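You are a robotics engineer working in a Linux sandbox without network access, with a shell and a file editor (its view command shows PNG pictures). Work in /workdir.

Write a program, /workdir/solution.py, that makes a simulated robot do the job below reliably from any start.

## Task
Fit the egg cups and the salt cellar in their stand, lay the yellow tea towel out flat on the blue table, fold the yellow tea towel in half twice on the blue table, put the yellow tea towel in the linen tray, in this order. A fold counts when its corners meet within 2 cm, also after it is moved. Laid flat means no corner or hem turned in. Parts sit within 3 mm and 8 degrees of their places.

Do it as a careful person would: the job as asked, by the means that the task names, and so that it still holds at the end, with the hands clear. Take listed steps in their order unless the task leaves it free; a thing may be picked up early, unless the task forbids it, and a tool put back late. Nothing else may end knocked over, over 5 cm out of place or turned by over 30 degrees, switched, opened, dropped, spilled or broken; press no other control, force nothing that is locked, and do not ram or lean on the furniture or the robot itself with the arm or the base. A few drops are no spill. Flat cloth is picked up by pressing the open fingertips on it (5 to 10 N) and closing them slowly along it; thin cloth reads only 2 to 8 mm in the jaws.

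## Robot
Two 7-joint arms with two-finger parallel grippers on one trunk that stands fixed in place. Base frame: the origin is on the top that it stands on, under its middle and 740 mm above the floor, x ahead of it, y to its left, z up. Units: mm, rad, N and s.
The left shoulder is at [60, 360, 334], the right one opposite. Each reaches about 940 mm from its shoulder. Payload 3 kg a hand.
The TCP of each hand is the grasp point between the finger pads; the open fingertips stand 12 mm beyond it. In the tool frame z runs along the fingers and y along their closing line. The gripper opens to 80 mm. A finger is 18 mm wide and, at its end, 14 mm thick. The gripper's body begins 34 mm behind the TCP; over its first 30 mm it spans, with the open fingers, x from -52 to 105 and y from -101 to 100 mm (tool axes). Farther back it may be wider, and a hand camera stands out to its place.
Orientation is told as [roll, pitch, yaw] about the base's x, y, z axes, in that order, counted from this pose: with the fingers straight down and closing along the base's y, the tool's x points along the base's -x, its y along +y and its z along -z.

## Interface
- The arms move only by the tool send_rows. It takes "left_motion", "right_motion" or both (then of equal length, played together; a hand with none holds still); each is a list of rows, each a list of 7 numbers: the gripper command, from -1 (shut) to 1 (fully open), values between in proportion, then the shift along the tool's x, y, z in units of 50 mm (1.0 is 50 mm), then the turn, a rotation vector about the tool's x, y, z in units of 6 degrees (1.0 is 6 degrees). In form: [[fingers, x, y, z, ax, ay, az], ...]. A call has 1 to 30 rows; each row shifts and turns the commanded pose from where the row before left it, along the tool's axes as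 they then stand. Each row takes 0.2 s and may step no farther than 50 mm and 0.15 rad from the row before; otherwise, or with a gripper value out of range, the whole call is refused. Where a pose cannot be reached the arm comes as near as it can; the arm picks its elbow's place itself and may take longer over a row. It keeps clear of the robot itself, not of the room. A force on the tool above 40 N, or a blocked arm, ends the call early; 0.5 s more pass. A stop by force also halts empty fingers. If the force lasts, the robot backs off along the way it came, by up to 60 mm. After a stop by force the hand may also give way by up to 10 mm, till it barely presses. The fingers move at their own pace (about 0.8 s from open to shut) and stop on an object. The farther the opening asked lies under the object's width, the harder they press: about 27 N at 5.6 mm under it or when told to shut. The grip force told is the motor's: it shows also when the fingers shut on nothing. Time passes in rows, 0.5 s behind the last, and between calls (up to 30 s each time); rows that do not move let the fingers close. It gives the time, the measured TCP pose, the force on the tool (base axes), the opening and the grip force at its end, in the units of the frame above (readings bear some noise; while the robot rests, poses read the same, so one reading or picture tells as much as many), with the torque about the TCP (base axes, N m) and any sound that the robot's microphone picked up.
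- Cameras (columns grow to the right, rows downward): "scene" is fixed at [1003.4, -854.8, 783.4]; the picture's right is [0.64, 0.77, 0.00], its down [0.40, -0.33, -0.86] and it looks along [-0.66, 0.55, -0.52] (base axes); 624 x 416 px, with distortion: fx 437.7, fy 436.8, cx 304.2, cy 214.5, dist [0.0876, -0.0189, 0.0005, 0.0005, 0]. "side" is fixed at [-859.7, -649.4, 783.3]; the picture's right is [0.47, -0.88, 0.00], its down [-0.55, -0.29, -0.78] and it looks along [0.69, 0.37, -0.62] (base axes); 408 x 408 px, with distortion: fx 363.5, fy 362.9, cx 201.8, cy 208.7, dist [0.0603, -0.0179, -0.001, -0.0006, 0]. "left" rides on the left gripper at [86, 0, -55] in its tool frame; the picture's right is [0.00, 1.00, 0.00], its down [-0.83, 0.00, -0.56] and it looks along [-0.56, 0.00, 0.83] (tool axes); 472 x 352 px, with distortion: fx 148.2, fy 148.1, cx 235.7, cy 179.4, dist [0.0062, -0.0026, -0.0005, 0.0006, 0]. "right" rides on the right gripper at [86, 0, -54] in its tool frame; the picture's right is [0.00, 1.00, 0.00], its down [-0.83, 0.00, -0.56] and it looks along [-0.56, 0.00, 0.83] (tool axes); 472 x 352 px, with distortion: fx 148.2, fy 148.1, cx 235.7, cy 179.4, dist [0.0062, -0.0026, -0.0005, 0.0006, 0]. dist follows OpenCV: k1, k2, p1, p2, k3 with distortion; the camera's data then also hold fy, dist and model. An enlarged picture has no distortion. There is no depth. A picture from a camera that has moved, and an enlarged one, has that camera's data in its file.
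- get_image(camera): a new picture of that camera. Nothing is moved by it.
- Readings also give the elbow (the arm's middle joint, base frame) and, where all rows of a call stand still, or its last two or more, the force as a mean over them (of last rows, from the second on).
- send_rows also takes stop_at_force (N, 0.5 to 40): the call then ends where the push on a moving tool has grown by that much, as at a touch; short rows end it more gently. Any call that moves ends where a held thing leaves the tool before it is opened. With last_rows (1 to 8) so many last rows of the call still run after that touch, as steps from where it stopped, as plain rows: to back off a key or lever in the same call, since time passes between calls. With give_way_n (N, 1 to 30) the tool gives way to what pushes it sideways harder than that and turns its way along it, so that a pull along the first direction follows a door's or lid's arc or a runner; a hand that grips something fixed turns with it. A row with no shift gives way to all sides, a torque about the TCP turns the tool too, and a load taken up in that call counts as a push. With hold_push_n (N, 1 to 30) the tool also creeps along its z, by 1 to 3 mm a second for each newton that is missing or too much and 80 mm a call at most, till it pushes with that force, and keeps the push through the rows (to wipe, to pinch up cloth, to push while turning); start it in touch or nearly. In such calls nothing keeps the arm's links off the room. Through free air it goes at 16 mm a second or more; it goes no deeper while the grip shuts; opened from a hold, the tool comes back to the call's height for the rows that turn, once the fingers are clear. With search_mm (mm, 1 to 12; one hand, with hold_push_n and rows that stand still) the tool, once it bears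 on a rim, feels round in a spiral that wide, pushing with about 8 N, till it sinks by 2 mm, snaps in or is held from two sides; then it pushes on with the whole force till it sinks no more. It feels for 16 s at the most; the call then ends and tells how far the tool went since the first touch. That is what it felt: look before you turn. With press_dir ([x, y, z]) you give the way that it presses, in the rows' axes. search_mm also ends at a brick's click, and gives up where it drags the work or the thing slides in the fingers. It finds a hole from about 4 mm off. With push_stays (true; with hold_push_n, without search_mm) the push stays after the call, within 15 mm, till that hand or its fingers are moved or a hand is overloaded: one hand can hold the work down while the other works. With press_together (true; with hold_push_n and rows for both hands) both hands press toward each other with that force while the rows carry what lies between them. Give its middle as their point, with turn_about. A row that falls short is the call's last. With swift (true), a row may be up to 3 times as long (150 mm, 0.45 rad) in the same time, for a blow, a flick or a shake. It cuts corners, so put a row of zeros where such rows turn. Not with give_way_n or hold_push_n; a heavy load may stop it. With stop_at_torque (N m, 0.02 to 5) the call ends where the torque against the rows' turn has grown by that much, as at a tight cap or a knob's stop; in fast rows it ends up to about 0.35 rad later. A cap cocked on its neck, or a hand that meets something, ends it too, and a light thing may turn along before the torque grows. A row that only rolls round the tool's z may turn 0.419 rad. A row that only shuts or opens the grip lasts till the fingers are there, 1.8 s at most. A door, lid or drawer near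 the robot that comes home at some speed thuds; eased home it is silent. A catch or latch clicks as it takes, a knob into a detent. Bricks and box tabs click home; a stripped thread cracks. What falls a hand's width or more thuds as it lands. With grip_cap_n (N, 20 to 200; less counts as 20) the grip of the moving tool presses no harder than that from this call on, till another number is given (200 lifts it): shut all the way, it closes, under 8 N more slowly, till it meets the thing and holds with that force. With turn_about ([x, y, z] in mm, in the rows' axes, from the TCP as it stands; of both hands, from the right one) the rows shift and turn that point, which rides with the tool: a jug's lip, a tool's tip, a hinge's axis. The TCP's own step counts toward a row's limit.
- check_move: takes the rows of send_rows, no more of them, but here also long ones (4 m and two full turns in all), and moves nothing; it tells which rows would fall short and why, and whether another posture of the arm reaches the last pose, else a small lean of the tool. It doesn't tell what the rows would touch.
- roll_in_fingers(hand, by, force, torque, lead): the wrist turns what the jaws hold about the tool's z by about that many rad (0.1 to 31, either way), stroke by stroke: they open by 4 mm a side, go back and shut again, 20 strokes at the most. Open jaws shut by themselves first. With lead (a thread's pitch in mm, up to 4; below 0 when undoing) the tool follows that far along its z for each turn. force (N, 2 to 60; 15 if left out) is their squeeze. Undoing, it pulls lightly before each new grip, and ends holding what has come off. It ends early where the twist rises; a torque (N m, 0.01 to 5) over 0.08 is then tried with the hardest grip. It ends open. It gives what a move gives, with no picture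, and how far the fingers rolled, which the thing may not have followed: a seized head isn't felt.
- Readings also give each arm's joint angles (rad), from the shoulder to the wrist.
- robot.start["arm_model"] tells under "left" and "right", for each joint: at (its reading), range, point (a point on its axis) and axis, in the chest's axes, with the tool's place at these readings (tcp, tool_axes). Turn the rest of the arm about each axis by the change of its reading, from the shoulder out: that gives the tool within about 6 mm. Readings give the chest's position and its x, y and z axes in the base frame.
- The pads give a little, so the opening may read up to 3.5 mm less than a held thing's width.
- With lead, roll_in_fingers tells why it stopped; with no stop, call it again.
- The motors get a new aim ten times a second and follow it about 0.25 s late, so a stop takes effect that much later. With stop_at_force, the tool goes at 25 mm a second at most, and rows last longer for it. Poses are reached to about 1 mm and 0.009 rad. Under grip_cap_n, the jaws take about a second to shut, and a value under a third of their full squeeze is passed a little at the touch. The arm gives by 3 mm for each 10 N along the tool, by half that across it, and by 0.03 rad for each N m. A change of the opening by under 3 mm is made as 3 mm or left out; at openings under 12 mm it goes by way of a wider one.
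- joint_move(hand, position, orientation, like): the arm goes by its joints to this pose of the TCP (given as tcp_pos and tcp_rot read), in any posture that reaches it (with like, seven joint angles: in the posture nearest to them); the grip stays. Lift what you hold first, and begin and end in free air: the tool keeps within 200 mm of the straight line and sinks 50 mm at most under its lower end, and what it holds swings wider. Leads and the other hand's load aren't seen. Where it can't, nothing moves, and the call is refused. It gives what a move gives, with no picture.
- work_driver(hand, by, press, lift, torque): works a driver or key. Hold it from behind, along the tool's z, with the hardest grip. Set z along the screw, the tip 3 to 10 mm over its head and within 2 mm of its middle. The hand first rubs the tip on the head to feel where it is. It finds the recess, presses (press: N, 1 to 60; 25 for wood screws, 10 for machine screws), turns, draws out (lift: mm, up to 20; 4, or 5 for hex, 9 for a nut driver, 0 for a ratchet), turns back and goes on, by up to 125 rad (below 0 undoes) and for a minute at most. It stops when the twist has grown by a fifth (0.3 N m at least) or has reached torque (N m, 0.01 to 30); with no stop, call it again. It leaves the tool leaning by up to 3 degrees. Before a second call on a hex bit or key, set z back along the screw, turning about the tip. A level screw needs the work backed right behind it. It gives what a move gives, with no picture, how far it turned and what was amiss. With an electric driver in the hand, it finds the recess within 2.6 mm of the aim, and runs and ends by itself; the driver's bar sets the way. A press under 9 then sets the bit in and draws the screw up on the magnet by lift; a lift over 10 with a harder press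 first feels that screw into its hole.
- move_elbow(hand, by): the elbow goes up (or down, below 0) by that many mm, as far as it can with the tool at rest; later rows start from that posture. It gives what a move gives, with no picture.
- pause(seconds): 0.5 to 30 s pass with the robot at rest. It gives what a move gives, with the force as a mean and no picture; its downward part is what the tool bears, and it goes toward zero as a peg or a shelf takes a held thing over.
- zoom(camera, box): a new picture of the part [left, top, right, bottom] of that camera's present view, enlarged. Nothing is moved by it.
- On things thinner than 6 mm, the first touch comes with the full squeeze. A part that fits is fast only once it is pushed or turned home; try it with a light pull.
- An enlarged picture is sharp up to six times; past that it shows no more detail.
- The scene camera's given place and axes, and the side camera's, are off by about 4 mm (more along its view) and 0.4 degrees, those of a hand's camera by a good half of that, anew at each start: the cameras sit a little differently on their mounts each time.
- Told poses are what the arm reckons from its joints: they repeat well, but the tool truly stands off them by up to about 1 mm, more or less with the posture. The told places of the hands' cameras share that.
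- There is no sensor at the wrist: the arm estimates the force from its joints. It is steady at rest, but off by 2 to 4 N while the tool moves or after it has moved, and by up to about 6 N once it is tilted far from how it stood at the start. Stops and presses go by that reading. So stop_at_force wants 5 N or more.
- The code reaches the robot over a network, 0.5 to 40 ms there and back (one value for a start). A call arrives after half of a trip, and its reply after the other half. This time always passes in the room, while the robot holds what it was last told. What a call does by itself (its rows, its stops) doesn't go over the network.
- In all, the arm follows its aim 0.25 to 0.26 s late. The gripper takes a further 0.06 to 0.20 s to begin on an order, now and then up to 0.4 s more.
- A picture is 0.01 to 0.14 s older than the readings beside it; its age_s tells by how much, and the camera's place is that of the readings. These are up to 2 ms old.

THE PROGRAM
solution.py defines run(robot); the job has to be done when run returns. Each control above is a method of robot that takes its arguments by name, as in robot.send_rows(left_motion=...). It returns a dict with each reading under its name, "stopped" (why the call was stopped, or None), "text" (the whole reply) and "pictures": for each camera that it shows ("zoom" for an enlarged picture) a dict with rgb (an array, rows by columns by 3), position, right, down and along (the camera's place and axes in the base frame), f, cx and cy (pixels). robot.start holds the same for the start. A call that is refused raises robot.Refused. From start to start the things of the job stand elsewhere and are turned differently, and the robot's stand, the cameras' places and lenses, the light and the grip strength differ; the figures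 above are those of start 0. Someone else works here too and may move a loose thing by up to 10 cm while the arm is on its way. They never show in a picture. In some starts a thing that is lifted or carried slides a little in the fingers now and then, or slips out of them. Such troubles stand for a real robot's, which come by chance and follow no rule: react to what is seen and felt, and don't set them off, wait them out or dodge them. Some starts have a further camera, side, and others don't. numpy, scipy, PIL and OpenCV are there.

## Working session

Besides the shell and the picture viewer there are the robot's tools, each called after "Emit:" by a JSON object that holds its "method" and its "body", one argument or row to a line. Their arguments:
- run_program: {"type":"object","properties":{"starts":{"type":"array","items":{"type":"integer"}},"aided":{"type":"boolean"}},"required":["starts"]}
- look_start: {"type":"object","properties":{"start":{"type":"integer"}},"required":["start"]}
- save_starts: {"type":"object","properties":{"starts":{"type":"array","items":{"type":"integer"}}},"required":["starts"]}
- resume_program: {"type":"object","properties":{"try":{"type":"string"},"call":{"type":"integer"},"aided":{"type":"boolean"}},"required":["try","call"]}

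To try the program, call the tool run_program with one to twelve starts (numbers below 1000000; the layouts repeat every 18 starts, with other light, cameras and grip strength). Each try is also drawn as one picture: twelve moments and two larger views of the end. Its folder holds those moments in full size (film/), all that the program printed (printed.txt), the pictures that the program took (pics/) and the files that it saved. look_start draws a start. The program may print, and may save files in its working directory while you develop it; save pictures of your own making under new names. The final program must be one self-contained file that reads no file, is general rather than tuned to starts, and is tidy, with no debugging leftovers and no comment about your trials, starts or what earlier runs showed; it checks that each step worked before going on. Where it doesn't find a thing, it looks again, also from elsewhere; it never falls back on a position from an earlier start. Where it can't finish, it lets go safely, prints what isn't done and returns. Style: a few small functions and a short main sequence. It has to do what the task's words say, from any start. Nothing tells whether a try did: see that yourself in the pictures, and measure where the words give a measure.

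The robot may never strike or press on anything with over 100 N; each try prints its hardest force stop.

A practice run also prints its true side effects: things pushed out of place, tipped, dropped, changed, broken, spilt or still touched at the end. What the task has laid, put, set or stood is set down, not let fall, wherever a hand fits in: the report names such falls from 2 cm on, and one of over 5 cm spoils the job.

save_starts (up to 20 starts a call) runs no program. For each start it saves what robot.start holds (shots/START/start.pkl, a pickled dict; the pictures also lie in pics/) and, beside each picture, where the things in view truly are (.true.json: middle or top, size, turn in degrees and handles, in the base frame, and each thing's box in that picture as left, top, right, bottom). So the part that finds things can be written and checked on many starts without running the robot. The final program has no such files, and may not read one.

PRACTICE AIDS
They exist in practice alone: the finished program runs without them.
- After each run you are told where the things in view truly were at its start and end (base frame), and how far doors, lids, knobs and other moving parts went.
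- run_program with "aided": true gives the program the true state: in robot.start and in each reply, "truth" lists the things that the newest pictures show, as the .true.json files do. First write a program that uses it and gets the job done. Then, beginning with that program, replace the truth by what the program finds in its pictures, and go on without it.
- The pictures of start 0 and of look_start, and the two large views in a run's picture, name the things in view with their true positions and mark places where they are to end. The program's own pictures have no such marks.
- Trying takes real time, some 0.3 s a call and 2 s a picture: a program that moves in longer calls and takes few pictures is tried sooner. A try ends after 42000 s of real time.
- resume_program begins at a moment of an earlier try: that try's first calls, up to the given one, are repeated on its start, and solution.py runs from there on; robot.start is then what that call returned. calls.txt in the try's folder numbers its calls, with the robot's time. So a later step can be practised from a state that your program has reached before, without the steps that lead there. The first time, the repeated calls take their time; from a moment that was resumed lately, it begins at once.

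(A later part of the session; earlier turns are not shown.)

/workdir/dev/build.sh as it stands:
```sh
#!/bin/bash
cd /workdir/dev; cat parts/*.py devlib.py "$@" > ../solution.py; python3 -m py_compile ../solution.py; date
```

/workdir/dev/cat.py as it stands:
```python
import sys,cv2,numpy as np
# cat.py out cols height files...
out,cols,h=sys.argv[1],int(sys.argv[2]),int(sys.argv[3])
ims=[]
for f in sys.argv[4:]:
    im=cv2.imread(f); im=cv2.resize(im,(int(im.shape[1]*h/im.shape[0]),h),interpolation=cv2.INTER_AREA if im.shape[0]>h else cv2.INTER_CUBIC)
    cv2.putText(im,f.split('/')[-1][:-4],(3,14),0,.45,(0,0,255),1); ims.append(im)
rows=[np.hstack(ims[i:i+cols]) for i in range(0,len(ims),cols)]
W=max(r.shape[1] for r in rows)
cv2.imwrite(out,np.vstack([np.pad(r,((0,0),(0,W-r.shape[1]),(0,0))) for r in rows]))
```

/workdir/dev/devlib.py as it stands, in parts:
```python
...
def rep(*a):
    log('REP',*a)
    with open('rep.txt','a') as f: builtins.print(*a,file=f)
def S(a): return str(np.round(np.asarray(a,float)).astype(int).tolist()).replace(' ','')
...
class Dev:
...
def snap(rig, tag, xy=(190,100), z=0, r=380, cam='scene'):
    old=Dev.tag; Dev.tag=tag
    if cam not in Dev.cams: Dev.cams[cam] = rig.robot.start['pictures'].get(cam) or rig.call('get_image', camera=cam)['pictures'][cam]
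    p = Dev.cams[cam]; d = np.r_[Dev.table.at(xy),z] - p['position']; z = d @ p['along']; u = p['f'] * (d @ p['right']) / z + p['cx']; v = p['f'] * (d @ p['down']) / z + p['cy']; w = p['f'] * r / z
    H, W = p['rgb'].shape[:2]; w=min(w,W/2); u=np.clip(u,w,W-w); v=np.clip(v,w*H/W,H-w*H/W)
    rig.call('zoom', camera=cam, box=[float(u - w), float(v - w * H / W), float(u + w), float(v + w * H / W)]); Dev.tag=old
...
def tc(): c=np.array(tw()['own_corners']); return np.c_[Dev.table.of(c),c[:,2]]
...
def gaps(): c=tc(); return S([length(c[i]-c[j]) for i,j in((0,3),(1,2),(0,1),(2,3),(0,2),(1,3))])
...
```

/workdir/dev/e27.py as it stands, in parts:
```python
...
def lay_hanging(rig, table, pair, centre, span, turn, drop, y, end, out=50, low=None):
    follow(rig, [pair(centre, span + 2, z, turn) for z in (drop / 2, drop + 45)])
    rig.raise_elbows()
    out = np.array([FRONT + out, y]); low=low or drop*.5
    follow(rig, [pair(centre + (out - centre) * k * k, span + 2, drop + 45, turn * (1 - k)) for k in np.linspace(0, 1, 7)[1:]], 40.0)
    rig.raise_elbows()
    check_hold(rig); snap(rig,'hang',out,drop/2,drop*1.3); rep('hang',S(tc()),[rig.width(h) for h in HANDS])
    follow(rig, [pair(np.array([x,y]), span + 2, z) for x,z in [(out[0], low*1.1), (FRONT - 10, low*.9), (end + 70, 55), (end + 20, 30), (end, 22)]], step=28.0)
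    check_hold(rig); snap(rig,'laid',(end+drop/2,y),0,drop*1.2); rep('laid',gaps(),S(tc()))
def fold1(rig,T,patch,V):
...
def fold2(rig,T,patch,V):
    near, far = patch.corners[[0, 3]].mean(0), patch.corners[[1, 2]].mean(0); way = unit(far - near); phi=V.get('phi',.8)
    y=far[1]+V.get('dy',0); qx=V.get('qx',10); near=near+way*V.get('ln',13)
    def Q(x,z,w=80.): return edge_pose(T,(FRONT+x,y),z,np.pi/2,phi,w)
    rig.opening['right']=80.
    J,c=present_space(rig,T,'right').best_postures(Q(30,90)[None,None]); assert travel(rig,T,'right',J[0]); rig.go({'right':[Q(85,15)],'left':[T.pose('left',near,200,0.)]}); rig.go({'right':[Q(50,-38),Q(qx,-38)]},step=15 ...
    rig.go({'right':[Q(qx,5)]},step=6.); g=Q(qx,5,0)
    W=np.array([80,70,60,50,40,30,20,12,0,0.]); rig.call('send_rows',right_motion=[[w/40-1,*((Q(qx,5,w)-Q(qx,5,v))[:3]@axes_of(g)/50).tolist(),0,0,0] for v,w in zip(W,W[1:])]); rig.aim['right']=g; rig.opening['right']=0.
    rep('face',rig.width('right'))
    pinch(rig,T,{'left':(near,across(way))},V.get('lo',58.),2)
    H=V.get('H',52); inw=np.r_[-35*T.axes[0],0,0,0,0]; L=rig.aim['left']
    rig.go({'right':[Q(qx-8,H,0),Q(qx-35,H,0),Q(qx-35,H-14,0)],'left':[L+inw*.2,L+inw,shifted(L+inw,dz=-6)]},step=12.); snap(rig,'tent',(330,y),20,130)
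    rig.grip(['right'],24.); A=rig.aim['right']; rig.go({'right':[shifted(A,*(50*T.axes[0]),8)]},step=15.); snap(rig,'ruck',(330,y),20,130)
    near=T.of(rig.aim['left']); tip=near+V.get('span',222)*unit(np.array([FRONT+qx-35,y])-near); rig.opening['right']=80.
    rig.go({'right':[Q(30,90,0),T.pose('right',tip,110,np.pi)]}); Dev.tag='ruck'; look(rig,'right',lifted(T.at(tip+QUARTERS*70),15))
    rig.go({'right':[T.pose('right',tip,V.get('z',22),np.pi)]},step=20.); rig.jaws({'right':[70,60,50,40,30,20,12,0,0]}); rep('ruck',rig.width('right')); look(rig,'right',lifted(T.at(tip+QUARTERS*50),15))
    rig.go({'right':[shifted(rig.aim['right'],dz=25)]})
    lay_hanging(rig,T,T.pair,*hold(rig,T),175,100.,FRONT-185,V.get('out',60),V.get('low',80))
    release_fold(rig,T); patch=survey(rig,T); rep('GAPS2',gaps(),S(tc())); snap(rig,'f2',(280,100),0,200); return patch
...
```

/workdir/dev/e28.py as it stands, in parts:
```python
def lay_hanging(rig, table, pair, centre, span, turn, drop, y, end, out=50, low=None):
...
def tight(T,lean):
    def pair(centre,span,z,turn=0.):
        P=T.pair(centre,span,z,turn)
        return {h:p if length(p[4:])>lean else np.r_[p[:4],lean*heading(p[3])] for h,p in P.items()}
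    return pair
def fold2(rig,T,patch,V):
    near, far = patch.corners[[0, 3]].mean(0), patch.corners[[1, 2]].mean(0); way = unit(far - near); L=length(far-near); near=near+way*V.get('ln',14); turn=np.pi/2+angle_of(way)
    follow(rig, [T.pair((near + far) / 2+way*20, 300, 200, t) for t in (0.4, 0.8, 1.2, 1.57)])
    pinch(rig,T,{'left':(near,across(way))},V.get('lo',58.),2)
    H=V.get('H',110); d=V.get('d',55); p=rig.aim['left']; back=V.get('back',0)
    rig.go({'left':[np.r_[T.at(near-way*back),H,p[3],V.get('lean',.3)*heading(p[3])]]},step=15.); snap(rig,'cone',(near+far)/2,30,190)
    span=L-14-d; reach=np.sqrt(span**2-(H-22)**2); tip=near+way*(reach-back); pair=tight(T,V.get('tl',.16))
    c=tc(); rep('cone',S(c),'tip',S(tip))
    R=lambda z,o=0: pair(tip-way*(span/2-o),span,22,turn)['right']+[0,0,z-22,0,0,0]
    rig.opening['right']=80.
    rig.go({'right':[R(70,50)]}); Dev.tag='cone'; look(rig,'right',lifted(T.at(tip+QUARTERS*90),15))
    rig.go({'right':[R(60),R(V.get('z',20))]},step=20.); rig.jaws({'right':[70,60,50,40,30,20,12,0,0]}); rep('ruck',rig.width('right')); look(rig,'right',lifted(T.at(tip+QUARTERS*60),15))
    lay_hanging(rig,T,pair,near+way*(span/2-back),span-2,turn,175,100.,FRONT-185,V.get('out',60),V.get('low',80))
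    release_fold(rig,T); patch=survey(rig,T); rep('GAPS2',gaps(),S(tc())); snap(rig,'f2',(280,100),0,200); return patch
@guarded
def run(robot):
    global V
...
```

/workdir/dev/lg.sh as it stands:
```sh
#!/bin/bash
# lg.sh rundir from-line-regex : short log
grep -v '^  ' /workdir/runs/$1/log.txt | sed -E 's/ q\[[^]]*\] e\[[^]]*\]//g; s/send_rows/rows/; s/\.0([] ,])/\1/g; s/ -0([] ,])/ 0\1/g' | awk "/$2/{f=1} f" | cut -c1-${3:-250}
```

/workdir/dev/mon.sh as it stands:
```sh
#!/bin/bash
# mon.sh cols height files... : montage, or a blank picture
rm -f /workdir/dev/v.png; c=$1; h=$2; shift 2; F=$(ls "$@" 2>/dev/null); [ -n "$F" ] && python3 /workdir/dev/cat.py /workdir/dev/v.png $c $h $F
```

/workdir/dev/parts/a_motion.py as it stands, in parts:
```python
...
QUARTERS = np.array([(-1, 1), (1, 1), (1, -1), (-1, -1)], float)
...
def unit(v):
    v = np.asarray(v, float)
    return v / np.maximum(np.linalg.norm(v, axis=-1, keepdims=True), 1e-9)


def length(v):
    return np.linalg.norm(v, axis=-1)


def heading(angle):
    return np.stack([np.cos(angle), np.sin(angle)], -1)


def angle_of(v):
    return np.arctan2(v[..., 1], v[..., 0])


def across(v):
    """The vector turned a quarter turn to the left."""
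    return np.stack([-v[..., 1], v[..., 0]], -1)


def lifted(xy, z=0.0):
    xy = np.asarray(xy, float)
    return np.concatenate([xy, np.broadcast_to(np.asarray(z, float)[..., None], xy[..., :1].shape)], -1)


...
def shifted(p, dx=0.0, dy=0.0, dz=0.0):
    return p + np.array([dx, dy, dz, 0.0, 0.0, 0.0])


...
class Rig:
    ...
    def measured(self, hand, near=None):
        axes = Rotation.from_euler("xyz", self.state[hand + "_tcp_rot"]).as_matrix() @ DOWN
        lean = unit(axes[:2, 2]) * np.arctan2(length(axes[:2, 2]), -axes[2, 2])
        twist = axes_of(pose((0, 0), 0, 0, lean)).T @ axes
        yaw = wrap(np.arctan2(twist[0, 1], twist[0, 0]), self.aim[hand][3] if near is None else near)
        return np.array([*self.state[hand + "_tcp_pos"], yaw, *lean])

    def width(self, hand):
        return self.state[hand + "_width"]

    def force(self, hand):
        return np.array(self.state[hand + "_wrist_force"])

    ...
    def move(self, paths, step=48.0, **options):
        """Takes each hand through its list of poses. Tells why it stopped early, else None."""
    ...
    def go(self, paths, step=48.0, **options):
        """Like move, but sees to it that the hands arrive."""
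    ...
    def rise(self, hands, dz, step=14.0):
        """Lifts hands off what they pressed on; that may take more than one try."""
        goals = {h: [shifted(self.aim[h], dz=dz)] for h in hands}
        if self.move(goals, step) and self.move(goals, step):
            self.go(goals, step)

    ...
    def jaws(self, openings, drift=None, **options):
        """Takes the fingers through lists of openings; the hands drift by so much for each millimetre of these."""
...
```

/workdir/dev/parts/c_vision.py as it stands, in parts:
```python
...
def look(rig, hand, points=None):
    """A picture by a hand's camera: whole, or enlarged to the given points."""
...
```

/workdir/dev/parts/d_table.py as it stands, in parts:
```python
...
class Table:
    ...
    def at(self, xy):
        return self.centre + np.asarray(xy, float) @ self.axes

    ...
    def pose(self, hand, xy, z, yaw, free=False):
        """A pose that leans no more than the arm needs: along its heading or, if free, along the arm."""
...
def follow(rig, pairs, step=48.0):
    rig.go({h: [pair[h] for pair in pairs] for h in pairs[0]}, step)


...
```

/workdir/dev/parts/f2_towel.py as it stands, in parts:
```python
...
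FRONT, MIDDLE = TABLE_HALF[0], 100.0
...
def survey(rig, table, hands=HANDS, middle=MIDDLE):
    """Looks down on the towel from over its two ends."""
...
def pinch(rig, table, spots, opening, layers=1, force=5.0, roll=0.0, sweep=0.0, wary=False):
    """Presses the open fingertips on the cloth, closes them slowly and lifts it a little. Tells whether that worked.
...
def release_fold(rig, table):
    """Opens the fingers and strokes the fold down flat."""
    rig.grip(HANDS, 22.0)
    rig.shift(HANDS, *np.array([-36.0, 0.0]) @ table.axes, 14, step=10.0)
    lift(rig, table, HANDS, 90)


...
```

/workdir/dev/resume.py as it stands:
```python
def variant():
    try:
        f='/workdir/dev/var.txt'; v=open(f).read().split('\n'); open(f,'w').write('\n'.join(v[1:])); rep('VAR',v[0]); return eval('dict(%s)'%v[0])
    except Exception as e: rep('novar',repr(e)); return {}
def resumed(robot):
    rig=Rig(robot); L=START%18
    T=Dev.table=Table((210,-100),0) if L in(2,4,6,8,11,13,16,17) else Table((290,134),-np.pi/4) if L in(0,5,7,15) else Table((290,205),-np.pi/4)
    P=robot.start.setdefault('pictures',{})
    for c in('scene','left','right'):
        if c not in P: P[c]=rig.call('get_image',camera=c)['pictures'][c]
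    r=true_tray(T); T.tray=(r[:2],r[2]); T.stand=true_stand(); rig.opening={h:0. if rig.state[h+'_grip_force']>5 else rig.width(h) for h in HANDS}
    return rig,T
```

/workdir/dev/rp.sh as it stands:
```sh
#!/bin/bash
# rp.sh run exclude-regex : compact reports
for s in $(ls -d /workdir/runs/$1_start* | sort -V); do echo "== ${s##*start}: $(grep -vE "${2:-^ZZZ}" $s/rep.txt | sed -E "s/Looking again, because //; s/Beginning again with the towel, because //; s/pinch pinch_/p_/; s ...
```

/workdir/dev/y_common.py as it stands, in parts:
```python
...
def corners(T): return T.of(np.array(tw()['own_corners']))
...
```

View /workdir/dev/v.png

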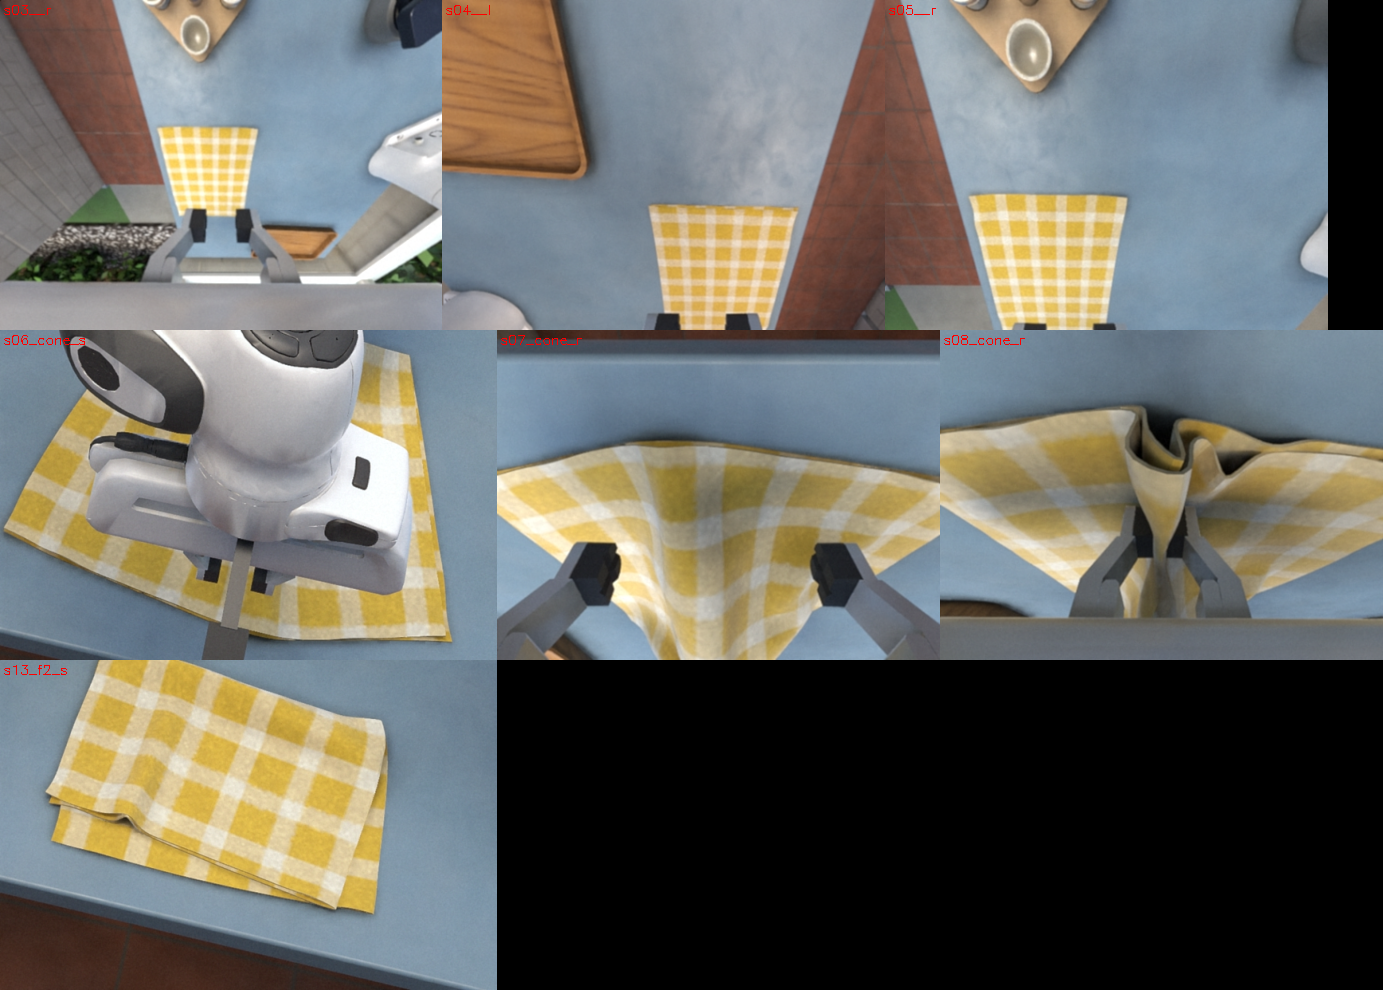

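```bash
cd /workdir/dev && cat parts/c_vision.py ld.py; ./lg.sh 041_start115 '#' 200 | sed -n 5,30p
```

```text
# ---------------------------------------------------------------- pictures

CAMERA_PLACE = np.array([86.0, 0.0, -55.0])
CAMERA_AXES = np.array([[0.0, 1.0, 0.0], [-0.83, 0.0, -0.56], [-0.56, 0.0, 0.83]])


class View:
    """A picture, as brightness, warmth (red over blue) and yellowness (green over the two), all logarithmic."""

    def __init__(self, picture, state, hand=None):
        self.position = np.array(picture["position"], float)
        self.axes = np.array([picture[key] for key in ("right", "down", "along")], float)
        self.matrix = np.array([picture["f"], picture.get("fy", picture["f"]), picture["cx"], picture["cy"]])
        self.dist = np.array(picture.get("dist", np.zeros(5)), float)
        red, green, blue = np.moveaxis(np.log(picture["rgb"] + np.float32(6)), -1, 0)
        self.colour = np.dstack([(red + green + blue) / 3, red - blue, 2 * green - red - blue]).astype(np.float32)
        self.size = np.array(red.shape[::-1])
        self.nearness = self.hiding(state, hand)

    def pixels(self, points):
        local = (np.asarray(points, float) - self.position) @ self.axes.T
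        flat = local[..., :2] / np.maximum(local[..., 2:], 1e-3)
        r2 = np.minimum(dot(flat, flat), 6.0)
        return flat * (1 + self.dist[0] * r2 + self.dist[1] * r2 ** 2) * self.matrix[:2] + self.matrix[2:]

    def hiding(self, state, hand):
        """For each pixel, one over the distance of the arm or the mast that it shows."""
        balls = [arm_balls(h, state[h + "_joint angles"])[:-len(HAND_BALLS) - 2 if h == hand else None] for h in HANDS]
        balls = np.vstack(balls + [MAST_BALLS] + [foot_balls(h) for h in HANDS])
        grid = np.dstack(np.meshgrid(*[np.arange(0, n, 4.0) + 1.5 for n in self.size]))
        rays = unit(lifted((grid - self.matrix[2:]) / self.matrix[:2], 1.0) @ self.axes)
        way = balls[:, :3] - self.position
        hits = rays @ way.T > np.sqrt(np.maximum(length(way) ** 2 - balls[:, 3] ** 2, 1.0))
        nearness = (hits / np.maximum(length(way) - balls[:, 3] / 2, 1.0)).max(-1)
        if hand:
            x, y, z = np.moveaxis(rays @ Rotation.from_euler("xyz", state[hand + "_tcp_rot"]).as_matrix() @ DOWN, -1, 0)
            nearness[(-x > 1.05 * z) & (abs(y) < -0.8 * x) | (-x > 2.0 * z)] = 1.0
        return cv2.resize(nearness.astype(np.float32), tuple(self.size), interpolation=cv2.INTER_LINEAR)

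    def sample(self, points):
        """The colours at a grid of points, and which of them can be seen."""
        at = np.clip(self.pixels(points), -9, 9999).astype(np.float32).reshape(len(points), -1, 2)
        colour = cv2.remap(self.colour, at, None, cv2.INTER_LINEAR, borderMode=cv2.BORDER_REPLICATE)
        nearness = cv2.remap(self.nearness, at, None, cv2.INTER_LINEAR, borderValue=1.0).reshape(points.shape[:-1])
        return colour.reshape(points.shape), nearness * length(points - self.position) < 1


def zoomed(rig, camera, pixels, size):
    """A picture that is enlarged to those pixels of a camera's view."""
    pixels = np.clip(pixels, 0, size)
    half = np.clip(size * max(np.ptp(pixels, axis=0) / size) / 2 + size / 100, size / 12, size / 2)
    middle = np.clip((pixels.min(0) + pixels.max(0)) / 2, half, size - half)
    picture = rig.call("zoom", camera=camera, box=np.r_[middle - half, middle + half].round().tolist())["pictures"]["zoom"]
    return View(picture, rig.state, camera if camera in HANDS else None)


def look(rig, hand, points=None):
    """A picture by a hand's camera: whole, or enlarged to the given points."""
    if points is None:
        return View(rig.call("get_image", camera=hand)["pictures"][hand], rig.state, hand)
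    lens, tool = rig.robot.start["pictures"][hand], rig.measured(hand)
    local = ((points - tool[:3]) @ axes_of(tool) - CAMERA_PLACE) @ CAMERA_AXES.T
    pixels = local[:, :2] / np.maximum(local[:, 2:], 1.0) * lens["f"] + [lens["cx"], lens["cy"]]
    return zoomed(rig, hand, pixels, np.array(lens["rgb"].shape[1::-1]))


def fixed_views(rig, points):
    """Pictures by the cameras that are fixed in the room, enlarged to the given points."""
    views = []
    for camera in set(rig.robot.start["pictures"]) - set(HANDS):
        lens = View(rig.robot.start["pictures"][camera], rig.state)
        views.append(zoomed(rig, camera, lens.pixels(points), lens.size))
    return views


def inside(points, centre, angle, half):
    """How far points lie inside a rectangle."""
    return (half - abs(turned(points - centre, -angle))).min(-1)


class Box:
    """A rectangular thing: its half sides, the heights of its rim, and whether it is warmer than what is round it."""

    def __init__(self, half, heights, warm):
        self.half, self.heights, self.sign = np.array(half), heights, 1.0 if warm else -1.0
        self.step = self.half.min() / 16
        self.normals = np.repeat([(1.0, 0.0), (0.0, 1.0), (-1.0, 0.0), (0.0, -1.0)], 30, axis=0)
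        self.outline = (self.normals + across(self.normals) * np.tile(np.linspace(-0.85, 0.85, 30), 4)[:, None]) * self.half

    def edges(self, views, centre, angle, width):
        """How plainly its edges show at that place, and what share of them is in view."""
        points, normals = centre + turned(self.outline, angle), turned(self.normals, angle)
        probes = points[:, None] + normals[:, None] * width * np.array([-1.5, -1, -0.5, 0.5, 1, 1.5])[:, None]
        total, counts = 0.0, 0
        for view in views:
            facing = dot(view.position[:2] - points, normals) > 0
            colour, seen = view.sample(lifted(probes, np.where(facing, *self.heights)))
            total += (seen.all(1) * np.tanh(self.sign * (colour[:, :3, 1] - colour[:, 3:, 1]).mean(1) / 0.6)).sum()
            counts += seen.all(1)
        return total / max(counts.sum(), 40), (counts > 0).mean()

    def fit(self, views, centre, angle):
        """Its middle and its turn, from a near guess, and how plainly it shows there."""
        size = self.half.mean()
        place = np.r_[centre, angle * size]
        for width in self.step * np.array([1.2, 0.35]):
            place = optimize.minimize(
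                lambda v: -self.edges(views, v[:2], v[2] / size, width)[0], place, method="Nelder-Mead",
                options={"initial_simplex": place + np.eye(4, 3) * width, "xatol": width / 20, "fatol": 1e-3}).x
        plain, share = self.edges(views, place[:2], place[2] / size, self.step)
        return place[:2], place[2] / size, plain * min(1.0, share / 0.5)

    def find(self, views, allowed):
        """Like fit, without a guess. allowed tells at which points, and with which turn, its middle may be."""
        grid = lattice((-800, -1100), (1300, 1100), self.step)
        samples = [view.sample(lifted(grid, self.heights[1])) for view in views]
        warmth = sum(seen * np.clip((colour[..., 1] - 0.15) / 0.2, -1, 1) for colour, seen in samples)
        warmth = (self.sign * warmth / np.sqrt(np.maximum(sum(seen for _, seen in samples), 1))).astype(np.float32)
        reach = (int(length(self.half) / self.step) + 5) * self.step
        patch = lattice((-reach, -reach), (reach + 1, reach + 1), self.step)
        found = []
        for angle in np.radians(np.arange(-90, 90 if np.ptp(self.half) else 0, 4.0)):
            depth = inside(patch, 0.0, angle, self.half) / self.step
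            kernel = np.select([depth > 3, depth > -3], [0.25, np.clip(2 * depth, -1, 1)]).astype(np.float32)
            score = np.where(allowed(grid, angle), cv2.filter2D(warmth, -1, kernel, borderType=cv2.BORDER_CONSTANT), -np.inf)
            found.append((score.max(), *grid.reshape(-1, 2)[score.argmax()], angle))
        _, x, y, angle = max(found)
        return self.fit(views, (x, y), angle)
import glob,pickle,json,sys
for _f in sorted(glob.glob('/workdir/dev/parts/*.py')): exec(compile(open(_f).read(),_f,'exec'))
np.set_printoptions(precision=2,suppress=True,linewidth=200)
def tile(ims,cols,out='/workdir/dev/v.png'):
    H=max(i.shape[0] for i in ims); W=max(i.shape[1] for i in ims); ims=[np.pad(i if i.ndim==3 else np.dstack([i]*3),((0,H-i.shape[0]+2),(0,W-i.shape[1]+2),(0,0))) for i in ims]
    ims+=[ims[0]*0]*(-len(ims)%cols); cv2.imwrite(out,np.vstack([np.hstack(ims[i:i+cols]) for i in range(0,len(ims),cols)])[:,:,::-1].astype(np.uint8))
def rgb_of(c):
    l,w,y=np.moveaxis(c,-1,0); g=l+y/3; r=l-y/6+w/2; b=l-y/6-w/2
    return np.clip(np.exp(np.dstack([r,g,b]))-6,0,255).astype(np.uint8)
def tab(tr): t=tr['blue table'][0]; return Table(t['top'][:2],wrap(np.radians(t['yaw'])+np.pi/2))
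def loadv(f):
    p,st,tr=pickle.load(open(f[:-4]+'.pkl','rb'))
    if 'rgb' not in p: p['rgb']=cv2.imread(f[:-4]+'.png')[:,:,::-1].copy()
    return View(p,st,{'l':'left','r':'right'}.get(f[-5],'right' if 'heap' in f else None)),st,tr
#5 s05__r
REP G1 [3,8,355,349,349,355] [[353,-86,6],[354,269,1],[353,264,7],[353,-86,9]]
#6 rows t 543.5 l [102.1 94.6 200.6 -0.4 -0.1 0] F[2,-1,-1] w21.8/0.1 r [402.2 94.9 201.2 180 0.2 0.2] F[-1,1,0] w21.8/0 
>> pinch
#7 rows t 544.6 l [111.1 95.2 102.7 -0.2 -0.2 0.1] F[2,0,-1] w57.8/0.1 
#8 rows t 545.9 l [110.7 95.2 42.1 -0.3 -0.2 0.1] F[2,-1,-2] w57.8/0.1 
#9 rows t 547.5 l [110.6 95.7 17.2 -0.3 -0.2 0.1] F[2,-2,-1] w57.8/0 
#10 rows t 552.8 l [111.4 95.2 14.7 -0.3 -0.1 0] F[2,-1,2] w2.6/30.6 
#11 rows t 554 l [110.4 95.7 51.9 -0.3 -0.1 -0.1] F[3,0,-2] w2.6/30.9 
REP pinch  l2.6
#12 rows t 555.3 l [110.1 96.4 107.8 -0.3 17 -0.3] F[2,-1,-2] w2.6/30.9 
#13 s06_cone_s
REP cone [[299,-81,6],[303,264,1],[303,258,7],[298,-81,8]] tip [276,95]
#14 rows t 556.7 r [326.9 95.2 71.8 179.7 -8.7 0.4] F[-2,1,0] w79.5/0.1 
#15 s07_cone_r
#16 rows t 558.3 r [277.5 95.2 21.5 179.8 -8.7 0.3] F[-1,-1,-1] w79.5/0.1 
#17 rows t 566.8 r [277.5 95 21.3 179.7 -8.8 0.3] F[0,-1,1] w4.3/4.8 
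REP ruck 4.3
#18 s08_cone_r
#19 rows t 568.6 l [110.3 96 218.3 -0.5 9.2 -0.3] F[4,-1,-1] w2.6/31 r [298.6 94.1 221 179.7 -8.8 0.3] F[-2,0,-2] w4.3/4.3 
#20 rows t 572.2 l [434.6 192.9 216.6 -90.1 0 -9.2] F[5,-2,0] w2.6/31.1 r [435.4 6.6 221.3 89.9 0.2 9.3] F[0,0,-1] w4.3/4.1 
#21 s09_hang_s
REP hang [[398,-28,44],[416,-33,73],[426,-31,81],[394,-9,51]] [2.6, 4.3]
#22 rows t 578.7 l [189.2 193.3 21.8 -90.3 0.2 -9.4] F[3,-4,4] w3.0/31 r [190.9 7.8 24.6 90.1 0.3 9.5] F[1,-1,5] w3.6/31.1 
#23 s10_laid_s
REP laid [13,9,32,42,40,34]
```

```bash
cd /workdir/dev && python3 - <<'EOF'
import re
s=open('e28.py').read()
a=s.index('def fold2'); b=s.index('@guarded')
s=s[:a]+'''def fold2(rig,T,patch,V):
    near, far = patch.corners[[0, 3]].mean(0), patch.corners[[1, 2]].mean(0); dy=tc()[:,1].mean()-far[1]; rep('dy',dy); near[1]+=dy; far[1]+=dy
    way = unit(far - near); near=near+way*V.get('ln',14); turn=np.pi/2+angle_of(way); pin=far-way*V.get('pin',12); L=length(pin-near); pair=tight(T,V.get('tl',.16))
    follow(rig, [T.pair((near + far) / 2+way*20, 300, 200, t) for t in (0.4, 0.8, 1.2, 1.57)])
    pinch(rig,T,{'left':(near,across(way))},V.get('lo',58.),2); p=rig.aim['left']
    R=lambda xy,z: pair(xy-way*100,200,22,turn)['right']+[0,0,z-22,0,0,0]
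    rig.opening['right']=0.; rig.go({'right':[R(pin+way*5,100),R(pin,22)]},step=30.)
    rig.move({'right':[rig.aim['right']]*6},hold_push_n=V.get('F',4.),push_stays=True); rig.aim['right']=rig.measured('right')
    H=V.get('H',110); d=V.get('d',45); L+=V.get('pull',3)
    rig.go({'left':[np.r_[T.at(pin-way*np.sqrt(L*L-(z-15)**2)),z,p[3],V.get('lean',.3)*z/H*heading(p[3])] for z in np.linspace(55,H,4)]},step=15.); Dev.tag='pin'; look(rig,'right',lifted(T.at(pin-way*40+QUARTERS*70),15))
    rep('cone',S(tc()),rig.force('left'),rig.force('right')); tip=pin-way*d; span=L-d-6
    rig.rise(['right'],45); rig.opening['right']=V.get('o',60.); rig.go({'right':[R(tip,60)]}); Dev.tag='cone'; look(rig,'right',lifted(T.at(tip+QUARTERS*70),15))
    rig.go({'right':[R(tip,V.get('z',19))]},step=20.); rig.jaws({'right':[*np.arange(rig.opening['right']-8,11,-8),0,0]}); rep('ruck',rig.width('right')); look(rig,'right',lifted(T.at(tip+QUARTERS*60),15))
    lay_hanging(rig,T,pair,tip-way*span/2,span-2,turn,175,100.,FRONT-185,V.get('out',60),V.get('low',80))
    release_fold(rig,T); patch=survey(rig,T); rep('GAPS2',gaps(),S(tc())); snap(rig,'f2',(280,100),0,200); return patch
'''+s[b:]
open('e28.py','w').write(s)
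EOF
./build.sh cupdev.py clothdev.py resume.py e28.py; printf 'H=110,d=45\n' > var.txt; grep -n "def " parts/e2_parts.py parts/e3_fit.py
```

```text
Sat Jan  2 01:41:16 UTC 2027
parts/e2_parts.py:5:def probe(view, grid, floor, offsets):
parts/e2_parts.py:14:def rings(radii, z, angles):
parts/e2_parts.py:18:def cup_score(view, grid, floor):
parts/e2_parts.py:26:def salt_score(view, grid, floor):
parts/e2_parts.py:40:    def __init__(self, name, score, doubt, height, grip, opening, foot, hole):
parts/e2_parts.py:44:    def find(self, view, grid, floor):
parts/e2_parts.py:55:    def balls(self, xy, floor):
parts/e2_parts.py:65:def round_edge(view, guess, reach, z, radius, spread, weights=None):
parts/e2_parts.py:74:def square(xy, reach, z):
parts/e2_parts.py:78:def holes_of(stand, kind):
parts/e2_parts.py:84:    def __init__(self, kind, xy, floor=0.0):
parts/e2_parts.py:91:    def __init__(self, table, views):
parts/e2_parts.py:109:    def things(self, but=None):
parts/e2_parts.py:112:    def free_holes(self, kind):
parts/e2_parts.py:116:def survey_parts(rig, table, first):
parts/e3_fit.py:13:    def __init__(self, hand, low, joints, cost):
parts/e3_fit.py:16:    def approach(self, rig, table):
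parts/e3_fit.py:24:def backed(low):
parts/e3_fit.py:29:def reaches(rig, table, hand, xy, z, things, slant=False, pitches=PITCHES):
parts/e3_fit.py:39:def free_spot(table, setting, part):
parts/e3_fit.py:47:def choose_reaches(rig, table, setting, part, hole):
parts/e3_fit.py:63:def look_closely(rig, hand, part, reach):
parts/e3_fit.py:72:def take_part(rig, part, reach):
parts/e3_fit.py:84:def check_part(rig, hand):
parts/e3_fit.py:89:def release_part(rig, hand, kind):
parts/e3_fit.py:96:def set_down(rig, hand, kind, low):
parts/e3_fit.py:103:def refit_stand(rig, hand, setting):
parts/e3_fit.py:112:def nearest(points, xy):
parts/e3_fit.py:116:def seat_part(rig, setting, kind, reach):
parts/e3_fit.py:143:def move_part(rig, table, setting, part, hole):
parts/e3_fit.py:168:def ease_stand(rig, table, setting):
parts/e3_fit.py:198:def fill_stand(rig, table):
```

Emit:
{"method": "resume_program", "body": {
  "try": "029_start115",
  "call": 327,
  "aided": true
}}

```text
start 115: the program ran to its end; ended at 599 s after 38 calls; force stops 0; side effects: none; picture: runs/042_start115/film.png
truly, at the start (base frame, mm): egg cup stand middle [238.0, -251.0, 8.0], turned -89.0 degrees; banded egg cup middle [-16.0, -155.0, 26.0], turned 48.0 degrees; banded egg cup middle [132.0, -134.0, 26.0], turned 50.0 degrees; banded egg cup middle [337.0, -92.0, 26.0], turned -60.0 degrees; banded egg cup middle [78.0, -209.0, 26.0], turned -65.0 degrees; blue salt cellar middle [414.0, -118.0, 35.0], turned 86.0 degrees; yellow tea towel middle [-417.0, -422.0, 23.0], its own corners [[-261.0, -449.0, 1.0], [-377.0, -443.0, 1.0], [-454.0, -329.0, 24.0], [-500.0, -543.0, 1.0]], 25% lying open; linen tray inside top [625.0, 361.0, 5.0], turned -117.0 degrees
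truly, at the end (base frame, mm): egg cup stand middle [241.0, -248.0, 8.0], turned -89.0 degrees; banded egg cup middle [279.0, -207.0, 34.0], turned 3.0 degrees; banded egg cup middle [202.0, -289.0, 34.0], turned 171.0 degrees; banded egg cup middle [281.0, -288.0, 34.0], turned -150.0 degrees; banded egg cup middle [199.0, -208.0, 34.0], turned -50.0 degrees; blue salt cellar middle [241.0, -248.0, 43.0], turned 116.0 degrees; yellow tea towel middle [587.0, 17.0, 4.0], its own corners [[643.0, -48.0, -86.0], [718.0, -25.0, -74.0], [476.0, -133.0, 4.0], [535.0, -104.0, 1.0]], 32% lying open; blue table top [290.0, 134.0, 0.0], turned -135.0 degrees; linen tray inside top [513.0, 547.0, 5.0], turned -138.0 degrees
```

```bash
cd /workdir/dev && ./rp.sh 042 'G1|sv' 200; cd ../runs/042_start115; ../../dev/mon.sh 3 300 s*pin_r.png s0[7-8]*.png s*hang* s*laid* s*f2*.png
```

```text
== 115: VAR H=110,d=45;dy -3.490332008121939;pinch  l3.0;cone [[324,-85,4],[320,269,1],[319,262,6],[324,-85,6]] [2.5 0.0 -0.8] [-2.0 -1.5 4.3];ruck 3.0;hang [[271,100,1],[408,168,-25],[456,-54,76],[423,11,46]] [3.0, 2.3];laid [152,275,75,67,212,210];GAPS2 [150,276,79,66,208,213] [[378,121,-86],[415,190,-74],[320,-57,4],[342,5,1]];Traceback (most recent call last):
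  File "/workdir/dev/cat.py", line 6, in <module>
    im=cv2.imread(f); im=cv2.resize(im,(int(im.shape[1]*h/im.shape[0]),h),interpolation=cv2.INTER_AREA if im.shape[0]>h else cv2.INTER_CUBIC)
                                            ^^^^^^^^
AttributeError: 'NoneType' object has no attribute 'shape'
```

View /workdir/dev/v.png

```text
The path /workdir/dev/v.png does not exist. Please provide a valid path.
```

```bash
cd /workdir/runs/042_start115; ../../dev/mon.sh 3 300 s0[6-9]*.png s*f2*.png;  ../../dev/lg.sh 042_start115 'pinch  l' 180 | sed -n 2,16p
```

```text
#12 rows t 561.8 r [342.3 92.3 22.7 179.2 -9 0.4] F[-1,-1,-2] w0.0/24.6 
#13 rows t 563.5 r [340.7 91.9 15 179.2 -8.8 0.4] F[-2,-2,4] w0.0/24 
#14 rows t 565.7 l [127.6 93.2 107.7 -0.6 17.1 -0.1] F[2,0,-1] w3.0/6.4 
#15 s06_pin_r
REP cone [[324,-85,4],[320,269,1],[319,262,6],[324,-85,6]] [2.5 0 -0.8] [-2 -1.5 4.3]
#16 rows t 567.1 r [340.5 91.1 57.1 179.2 -9 0.4] F[0,1,0] w0.0/24.1 
#17 rows t 568.4 r [295.9 91.1 57.3 179.4 -9.3 -0.1] F[-1,-2,0] w60.1/0.1 
#18 s07_cone_r
#19 rows t 569.5 r [295.5 91.4 16.8 179.4 -9.3 -0.1] F[-1,0,1] w60.1/0 
#20 rows t 577.9 r [295.7 90.8 16.9 179.4 -9.3 0] F[-1,0,1] w3.0/3.4 
REP ruck 3.0
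#21 s08_cone_r
#22 rows t 579.7 l [112.4 92.9 218.1 -0.7 9.3 -0.1] F[3,-1,-2] w3.0/6.3 r [296.5 90.9 217.1 179.4 -9.4 -0.3] F[-2,0,-2] w2.3/30.9 
#23 rows t 583.1 l [434.9 190 217.1 -90 -0.1 -9.1] F[2,-2,0] w3.0/5.8 r [435.9 9.1 217.7 90.1 0 9.1] F[0,0,0] w2.3/31.2 
#24 move_elbo t 584 l [434.9 190.1 216.9 -89.8 0 -9.1] F[1,-2,0] w3.0/6.4 
```

View /workdir/dev/v.png

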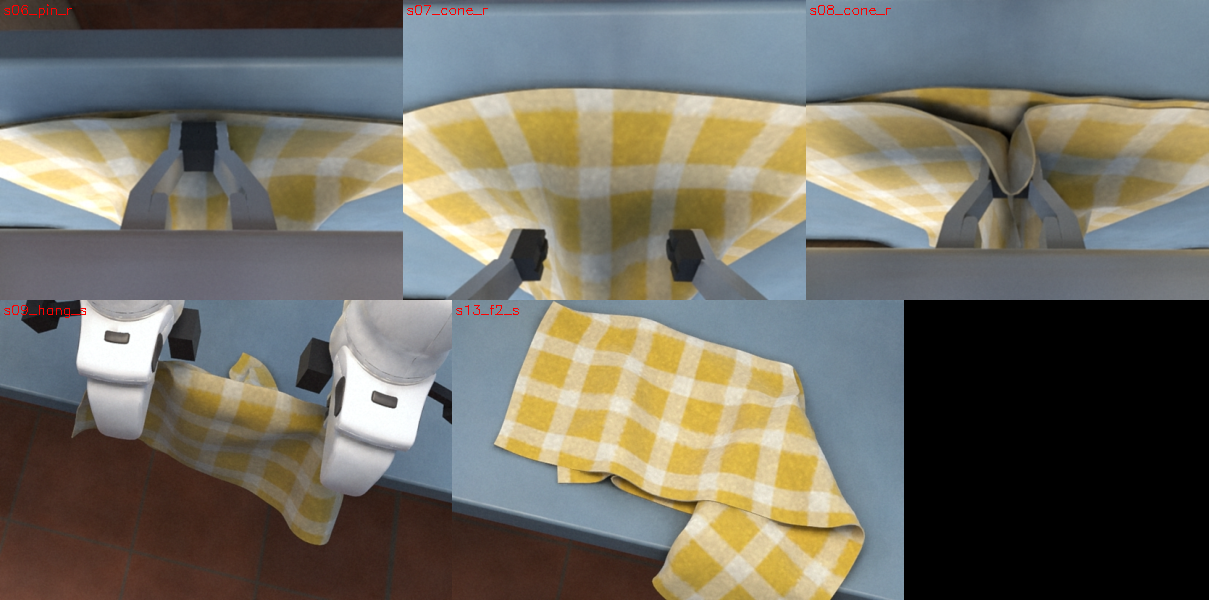

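```bash
cd /workdir/dev && python3 - <<'EOF'
s=open('e27.py').read()
s=s.replace("y=far[1]+V.get('dy',0);","dy=tc()[:,1].mean()-(far[1]+near[1])/2; rep('dy',round(dy,1)); near[1]+=dy; y=far[1]+dy;")
s=s.replace("Q(qx-35,H-14,0)]","Q(qx-35,H-V.get('dn',2),0)]").replace("shifted(L+inw,dz=-6)]","shifted(L+inw,dz=V.get('dl',-6))]")
s=s.replace("snap(rig,'tent',(330,y),20,130)","").replace("snap(rig,'ruck',(330,y),20,130)","snap(rig,'ruck',(330,y),20,130); rep('ruck',S(tc()))")
s=s.replace("T.pose('right',tip,110,np.pi)","T.pose('right',tip+[20,0],80,np.pi)")
s=s.replace("snap(rig,'laid',(end+drop/2,y),0,drop*1.2); ","").replace("snap(rig,'hang',out,drop/2,drop*1.3); ","drop<200 and snap(rig,'hang',out,drop/2,drop*1.3); ").replace("; rep('laid',gaps(),S(tc()))","")
open('e27.py','w').write(s)
EOF
./build.sh cupdev.py clothdev.py resume.py e27.py; printf 'f1=1,H=34,z=20\n' > var.txt
```

```text
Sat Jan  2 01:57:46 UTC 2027
```

Emit:
{"method": "resume_program", "body": {
  "try": "029_start115",
  "call": 309,
  "aided": true
}}

```text
start 115: the program ran to its end; ended at 602 s after 56 calls; force stops 1, the hardest at 49 N; side effects: none; picture: runs/043_start115/film.png
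truly, at the start (base frame, mm): egg cup stand middle [238.0, -251.0, 8.0], turned -89.0 degrees; banded egg cup middle [-16.0, -155.0, 26.0], turned 48.0 degrees; banded egg cup middle [132.0, -134.0, 26.0], turned 50.0 degrees; banded egg cup middle [337.0, -92.0, 26.0], turned -60.0 degrees; banded egg cup middle [78.0, -209.0, 26.0], turned -65.0 degrees; blue salt cellar middle [414.0, -118.0, 35.0], turned 86.0 degrees; yellow tea towel middle [-417.0, -422.0, 23.0], its own corners [[-261.0, -449.0, 1.0], [-377.0, -443.0, 1.0], [-454.0, -329.0, 24.0], [-500.0, -543.0, 1.0]], 25% lying open; linen tray inside top [625.0, 361.0, 5.0], turned -117.0 degrees
truly, at the end (base frame, mm): egg cup stand middle [241.0, -248.0, 8.0], turned -89.0 degrees; banded egg cup middle [279.0, -207.0, 34.0], turned 3.0 degrees; banded egg cup middle [202.0, -289.0, 34.0], turned 171.0 degrees; banded egg cup middle [281.0, -288.0, 34.0], turned -150.0 degrees; banded egg cup middle [199.0, -208.0, 34.0], turned -50.0 degrees; blue salt cellar middle [241.0, -248.0, 43.0], turned 116.0 degrees; yellow tea towel middle [515.0, 12.0, 4.0], its own corners [[474.0, -131.0, 2.0], [476.0, -134.0, 4.0], [444.0, -118.0, 7.0], [482.0, -124.0, 1.0]], 27% lying open; blue table top [290.0, 134.0, 0.0], turned -135.0 degrees; linen tray inside top [513.0, 547.0, 5.0], turned -138.0 degrees
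```

```bash
cd /workdir/dev && ./rp.sh 043 'G1|sv' 200; cd ../runs/043_start115; ../../dev/mon.sh 3 300 $(ls s*ruck*.png | head -3) s*hang*.png s*f2*.png
```

```text
== 115: VAR f1=1,H=34,z=20;!49 N  #10 pinch_middle;p_middle l3.0 r2.6;hang [[434,-154,42],[433,194,43],[451,188,46],[438,-158,48]] [3.0, 2.6];GAPS1 [11,12,352,349,347,354] [[400,-159,-17],[398,193,-16],[404,187,-7],[404,-161,-7]];dy -4.0;face 2.6;pinch  l4.0;ruck [[379,-134,6],[382,164,1],[380,158,6],[377,-136,7]];ruck 4.3;hang [[435,-54,66],[443,-54,64],[460,-57,87],[424,-30,63]] [4.0, 4.3];GAPS2 [11,36,4,39,33,12] [[317,-57,2],[321,-58,4],[287,-69,7],[318,-47,1]];
```

View /workdir/dev/v.png

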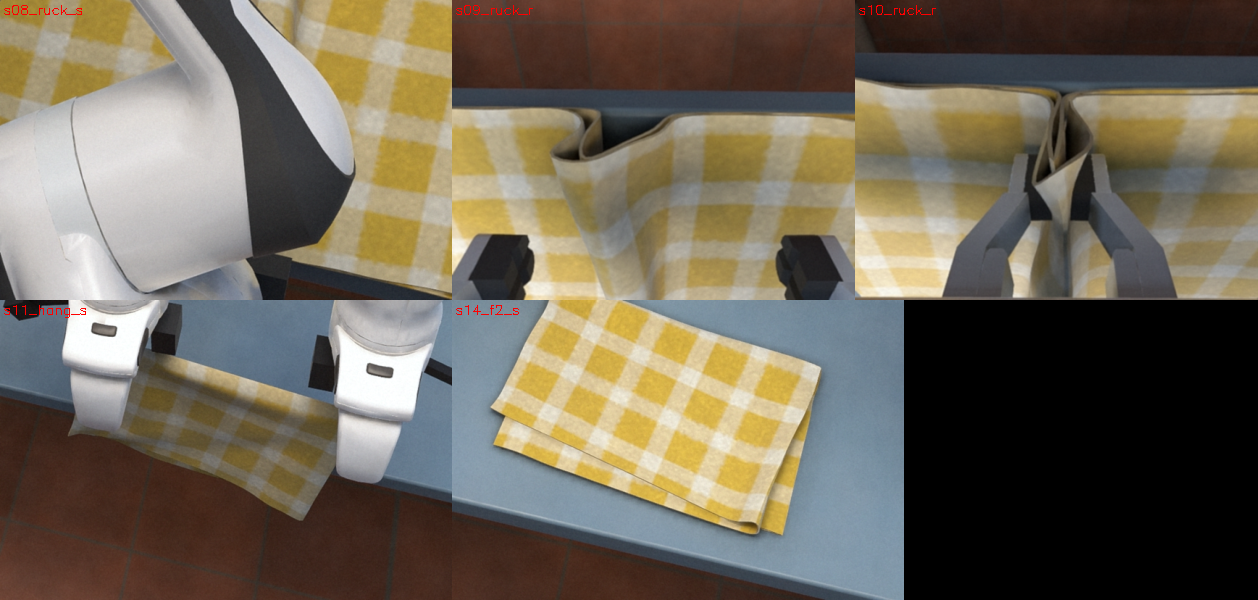

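```bash
cd /workdir/dev && printf 'f1=1,H=37,z=26,tray=1\n' > var.txt
```

```text
(no output)
```

Emit:
{"method": "resume_program", "body": {
  "try": "029_start115",
  "call": 309,
  "aided": true
}}

```text
start 115: the program ran to its end; ended at 655 s after 83 calls; force stops 0; side effects: none; picture: runs/044_start115/film.png
truly, at the start (base frame, mm): egg cup stand middle [238.0, -251.0, 8.0], turned -89.0 degrees; banded egg cup middle [-16.0, -155.0, 26.0], turned 48.0 degrees; banded egg cup middle [132.0, -134.0, 26.0], turned 50.0 degrees; banded egg cup middle [337.0, -92.0, 26.0], turned -60.0 degrees; banded egg cup middle [78.0, -209.0, 26.0], turned -65.0 degrees; blue salt cellar middle [414.0, -118.0, 35.0], turned 86.0 degrees; yellow tea towel middle [-417.0, -422.0, 23.0], its own corners [[-261.0, -449.0, 1.0], [-377.0, -443.0, 1.0], [-454.0, -329.0, 24.0], [-500.0, -543.0, 1.0]], 25% lying open; linen tray inside top [625.0, 361.0, 5.0], turned -117.0 degrees
truly, at the end (base frame, mm): egg cup stand middle [241.0, -248.0, 8.0], turned -89.0 degrees; banded egg cup middle [279.0, -207.0, 34.0], turned 3.0 degrees; banded egg cup middle [202.0, -289.0, 34.0], turned 171.0 degrees; banded egg cup middle [281.0, -288.0, 34.0], turned -150.0 degrees; banded egg cup middle [199.0, -208.0, 34.0], turned -50.0 degrees; blue salt cellar middle [241.0, -248.0, 43.0], turned 116.0 degrees; yellow tea towel middle [367.0, 209.0, 8.0], its own corners [[326.0, 65.0, 8.0], [329.0, 65.0, 9.0], [309.0, 77.0, 15.0], [328.0, 66.0, 6.0]], 26% lying open; blue table top [290.0, 134.0, 0.0], turned -135.0 degrees; linen tray inside top [363.0, 204.0, 5.0], turned -51.0 degrees; linen tray middle [363.0, 204.0, 15.0], turned 129.0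 degrees
```

```bash
cd /workdir/dev && ./rp.sh 044 'G1|sv' 200; cd ../runs/044_start115; ../../dev/mon.sh 4 250 $(ls s*ruck_r.png | head -2) s*f2*.png s*loaded*.png
```

```text
== 115: VAR f1=1,H=37,z=26,tray=1;p_middle l3.0 r3.0;hang [[433,-153,42],[452,194,46],[465,189,49],[438,-158,48]] [3.0, 3.0];GAPS1 [11,12,352,349,346,355] [[398,-161,-17],[398,192,-17],[404,185,-9],[404,-163,-8]];dy -3.2;face 2.6;pinch  l2.3;ruck [[375,-134,5],[373,165,1],[373,159,6],[373,-136,7]];ruck 5.0;hang [[426,-38,60],[435,-39,56],[446,-42,71],[425,-28,62]] [2.3, 4.6];GAPS2 [4,19,6,14,14,9] [[323,-43,3],[329,-42,3],[313,-48,10],[320,-40,1]];tray #69 [2,101,84];p_fold l4.6 r5.0;LOADED #83 0.26 top 27 [3,3,24,24] [3,24,3,24,22,3];
```

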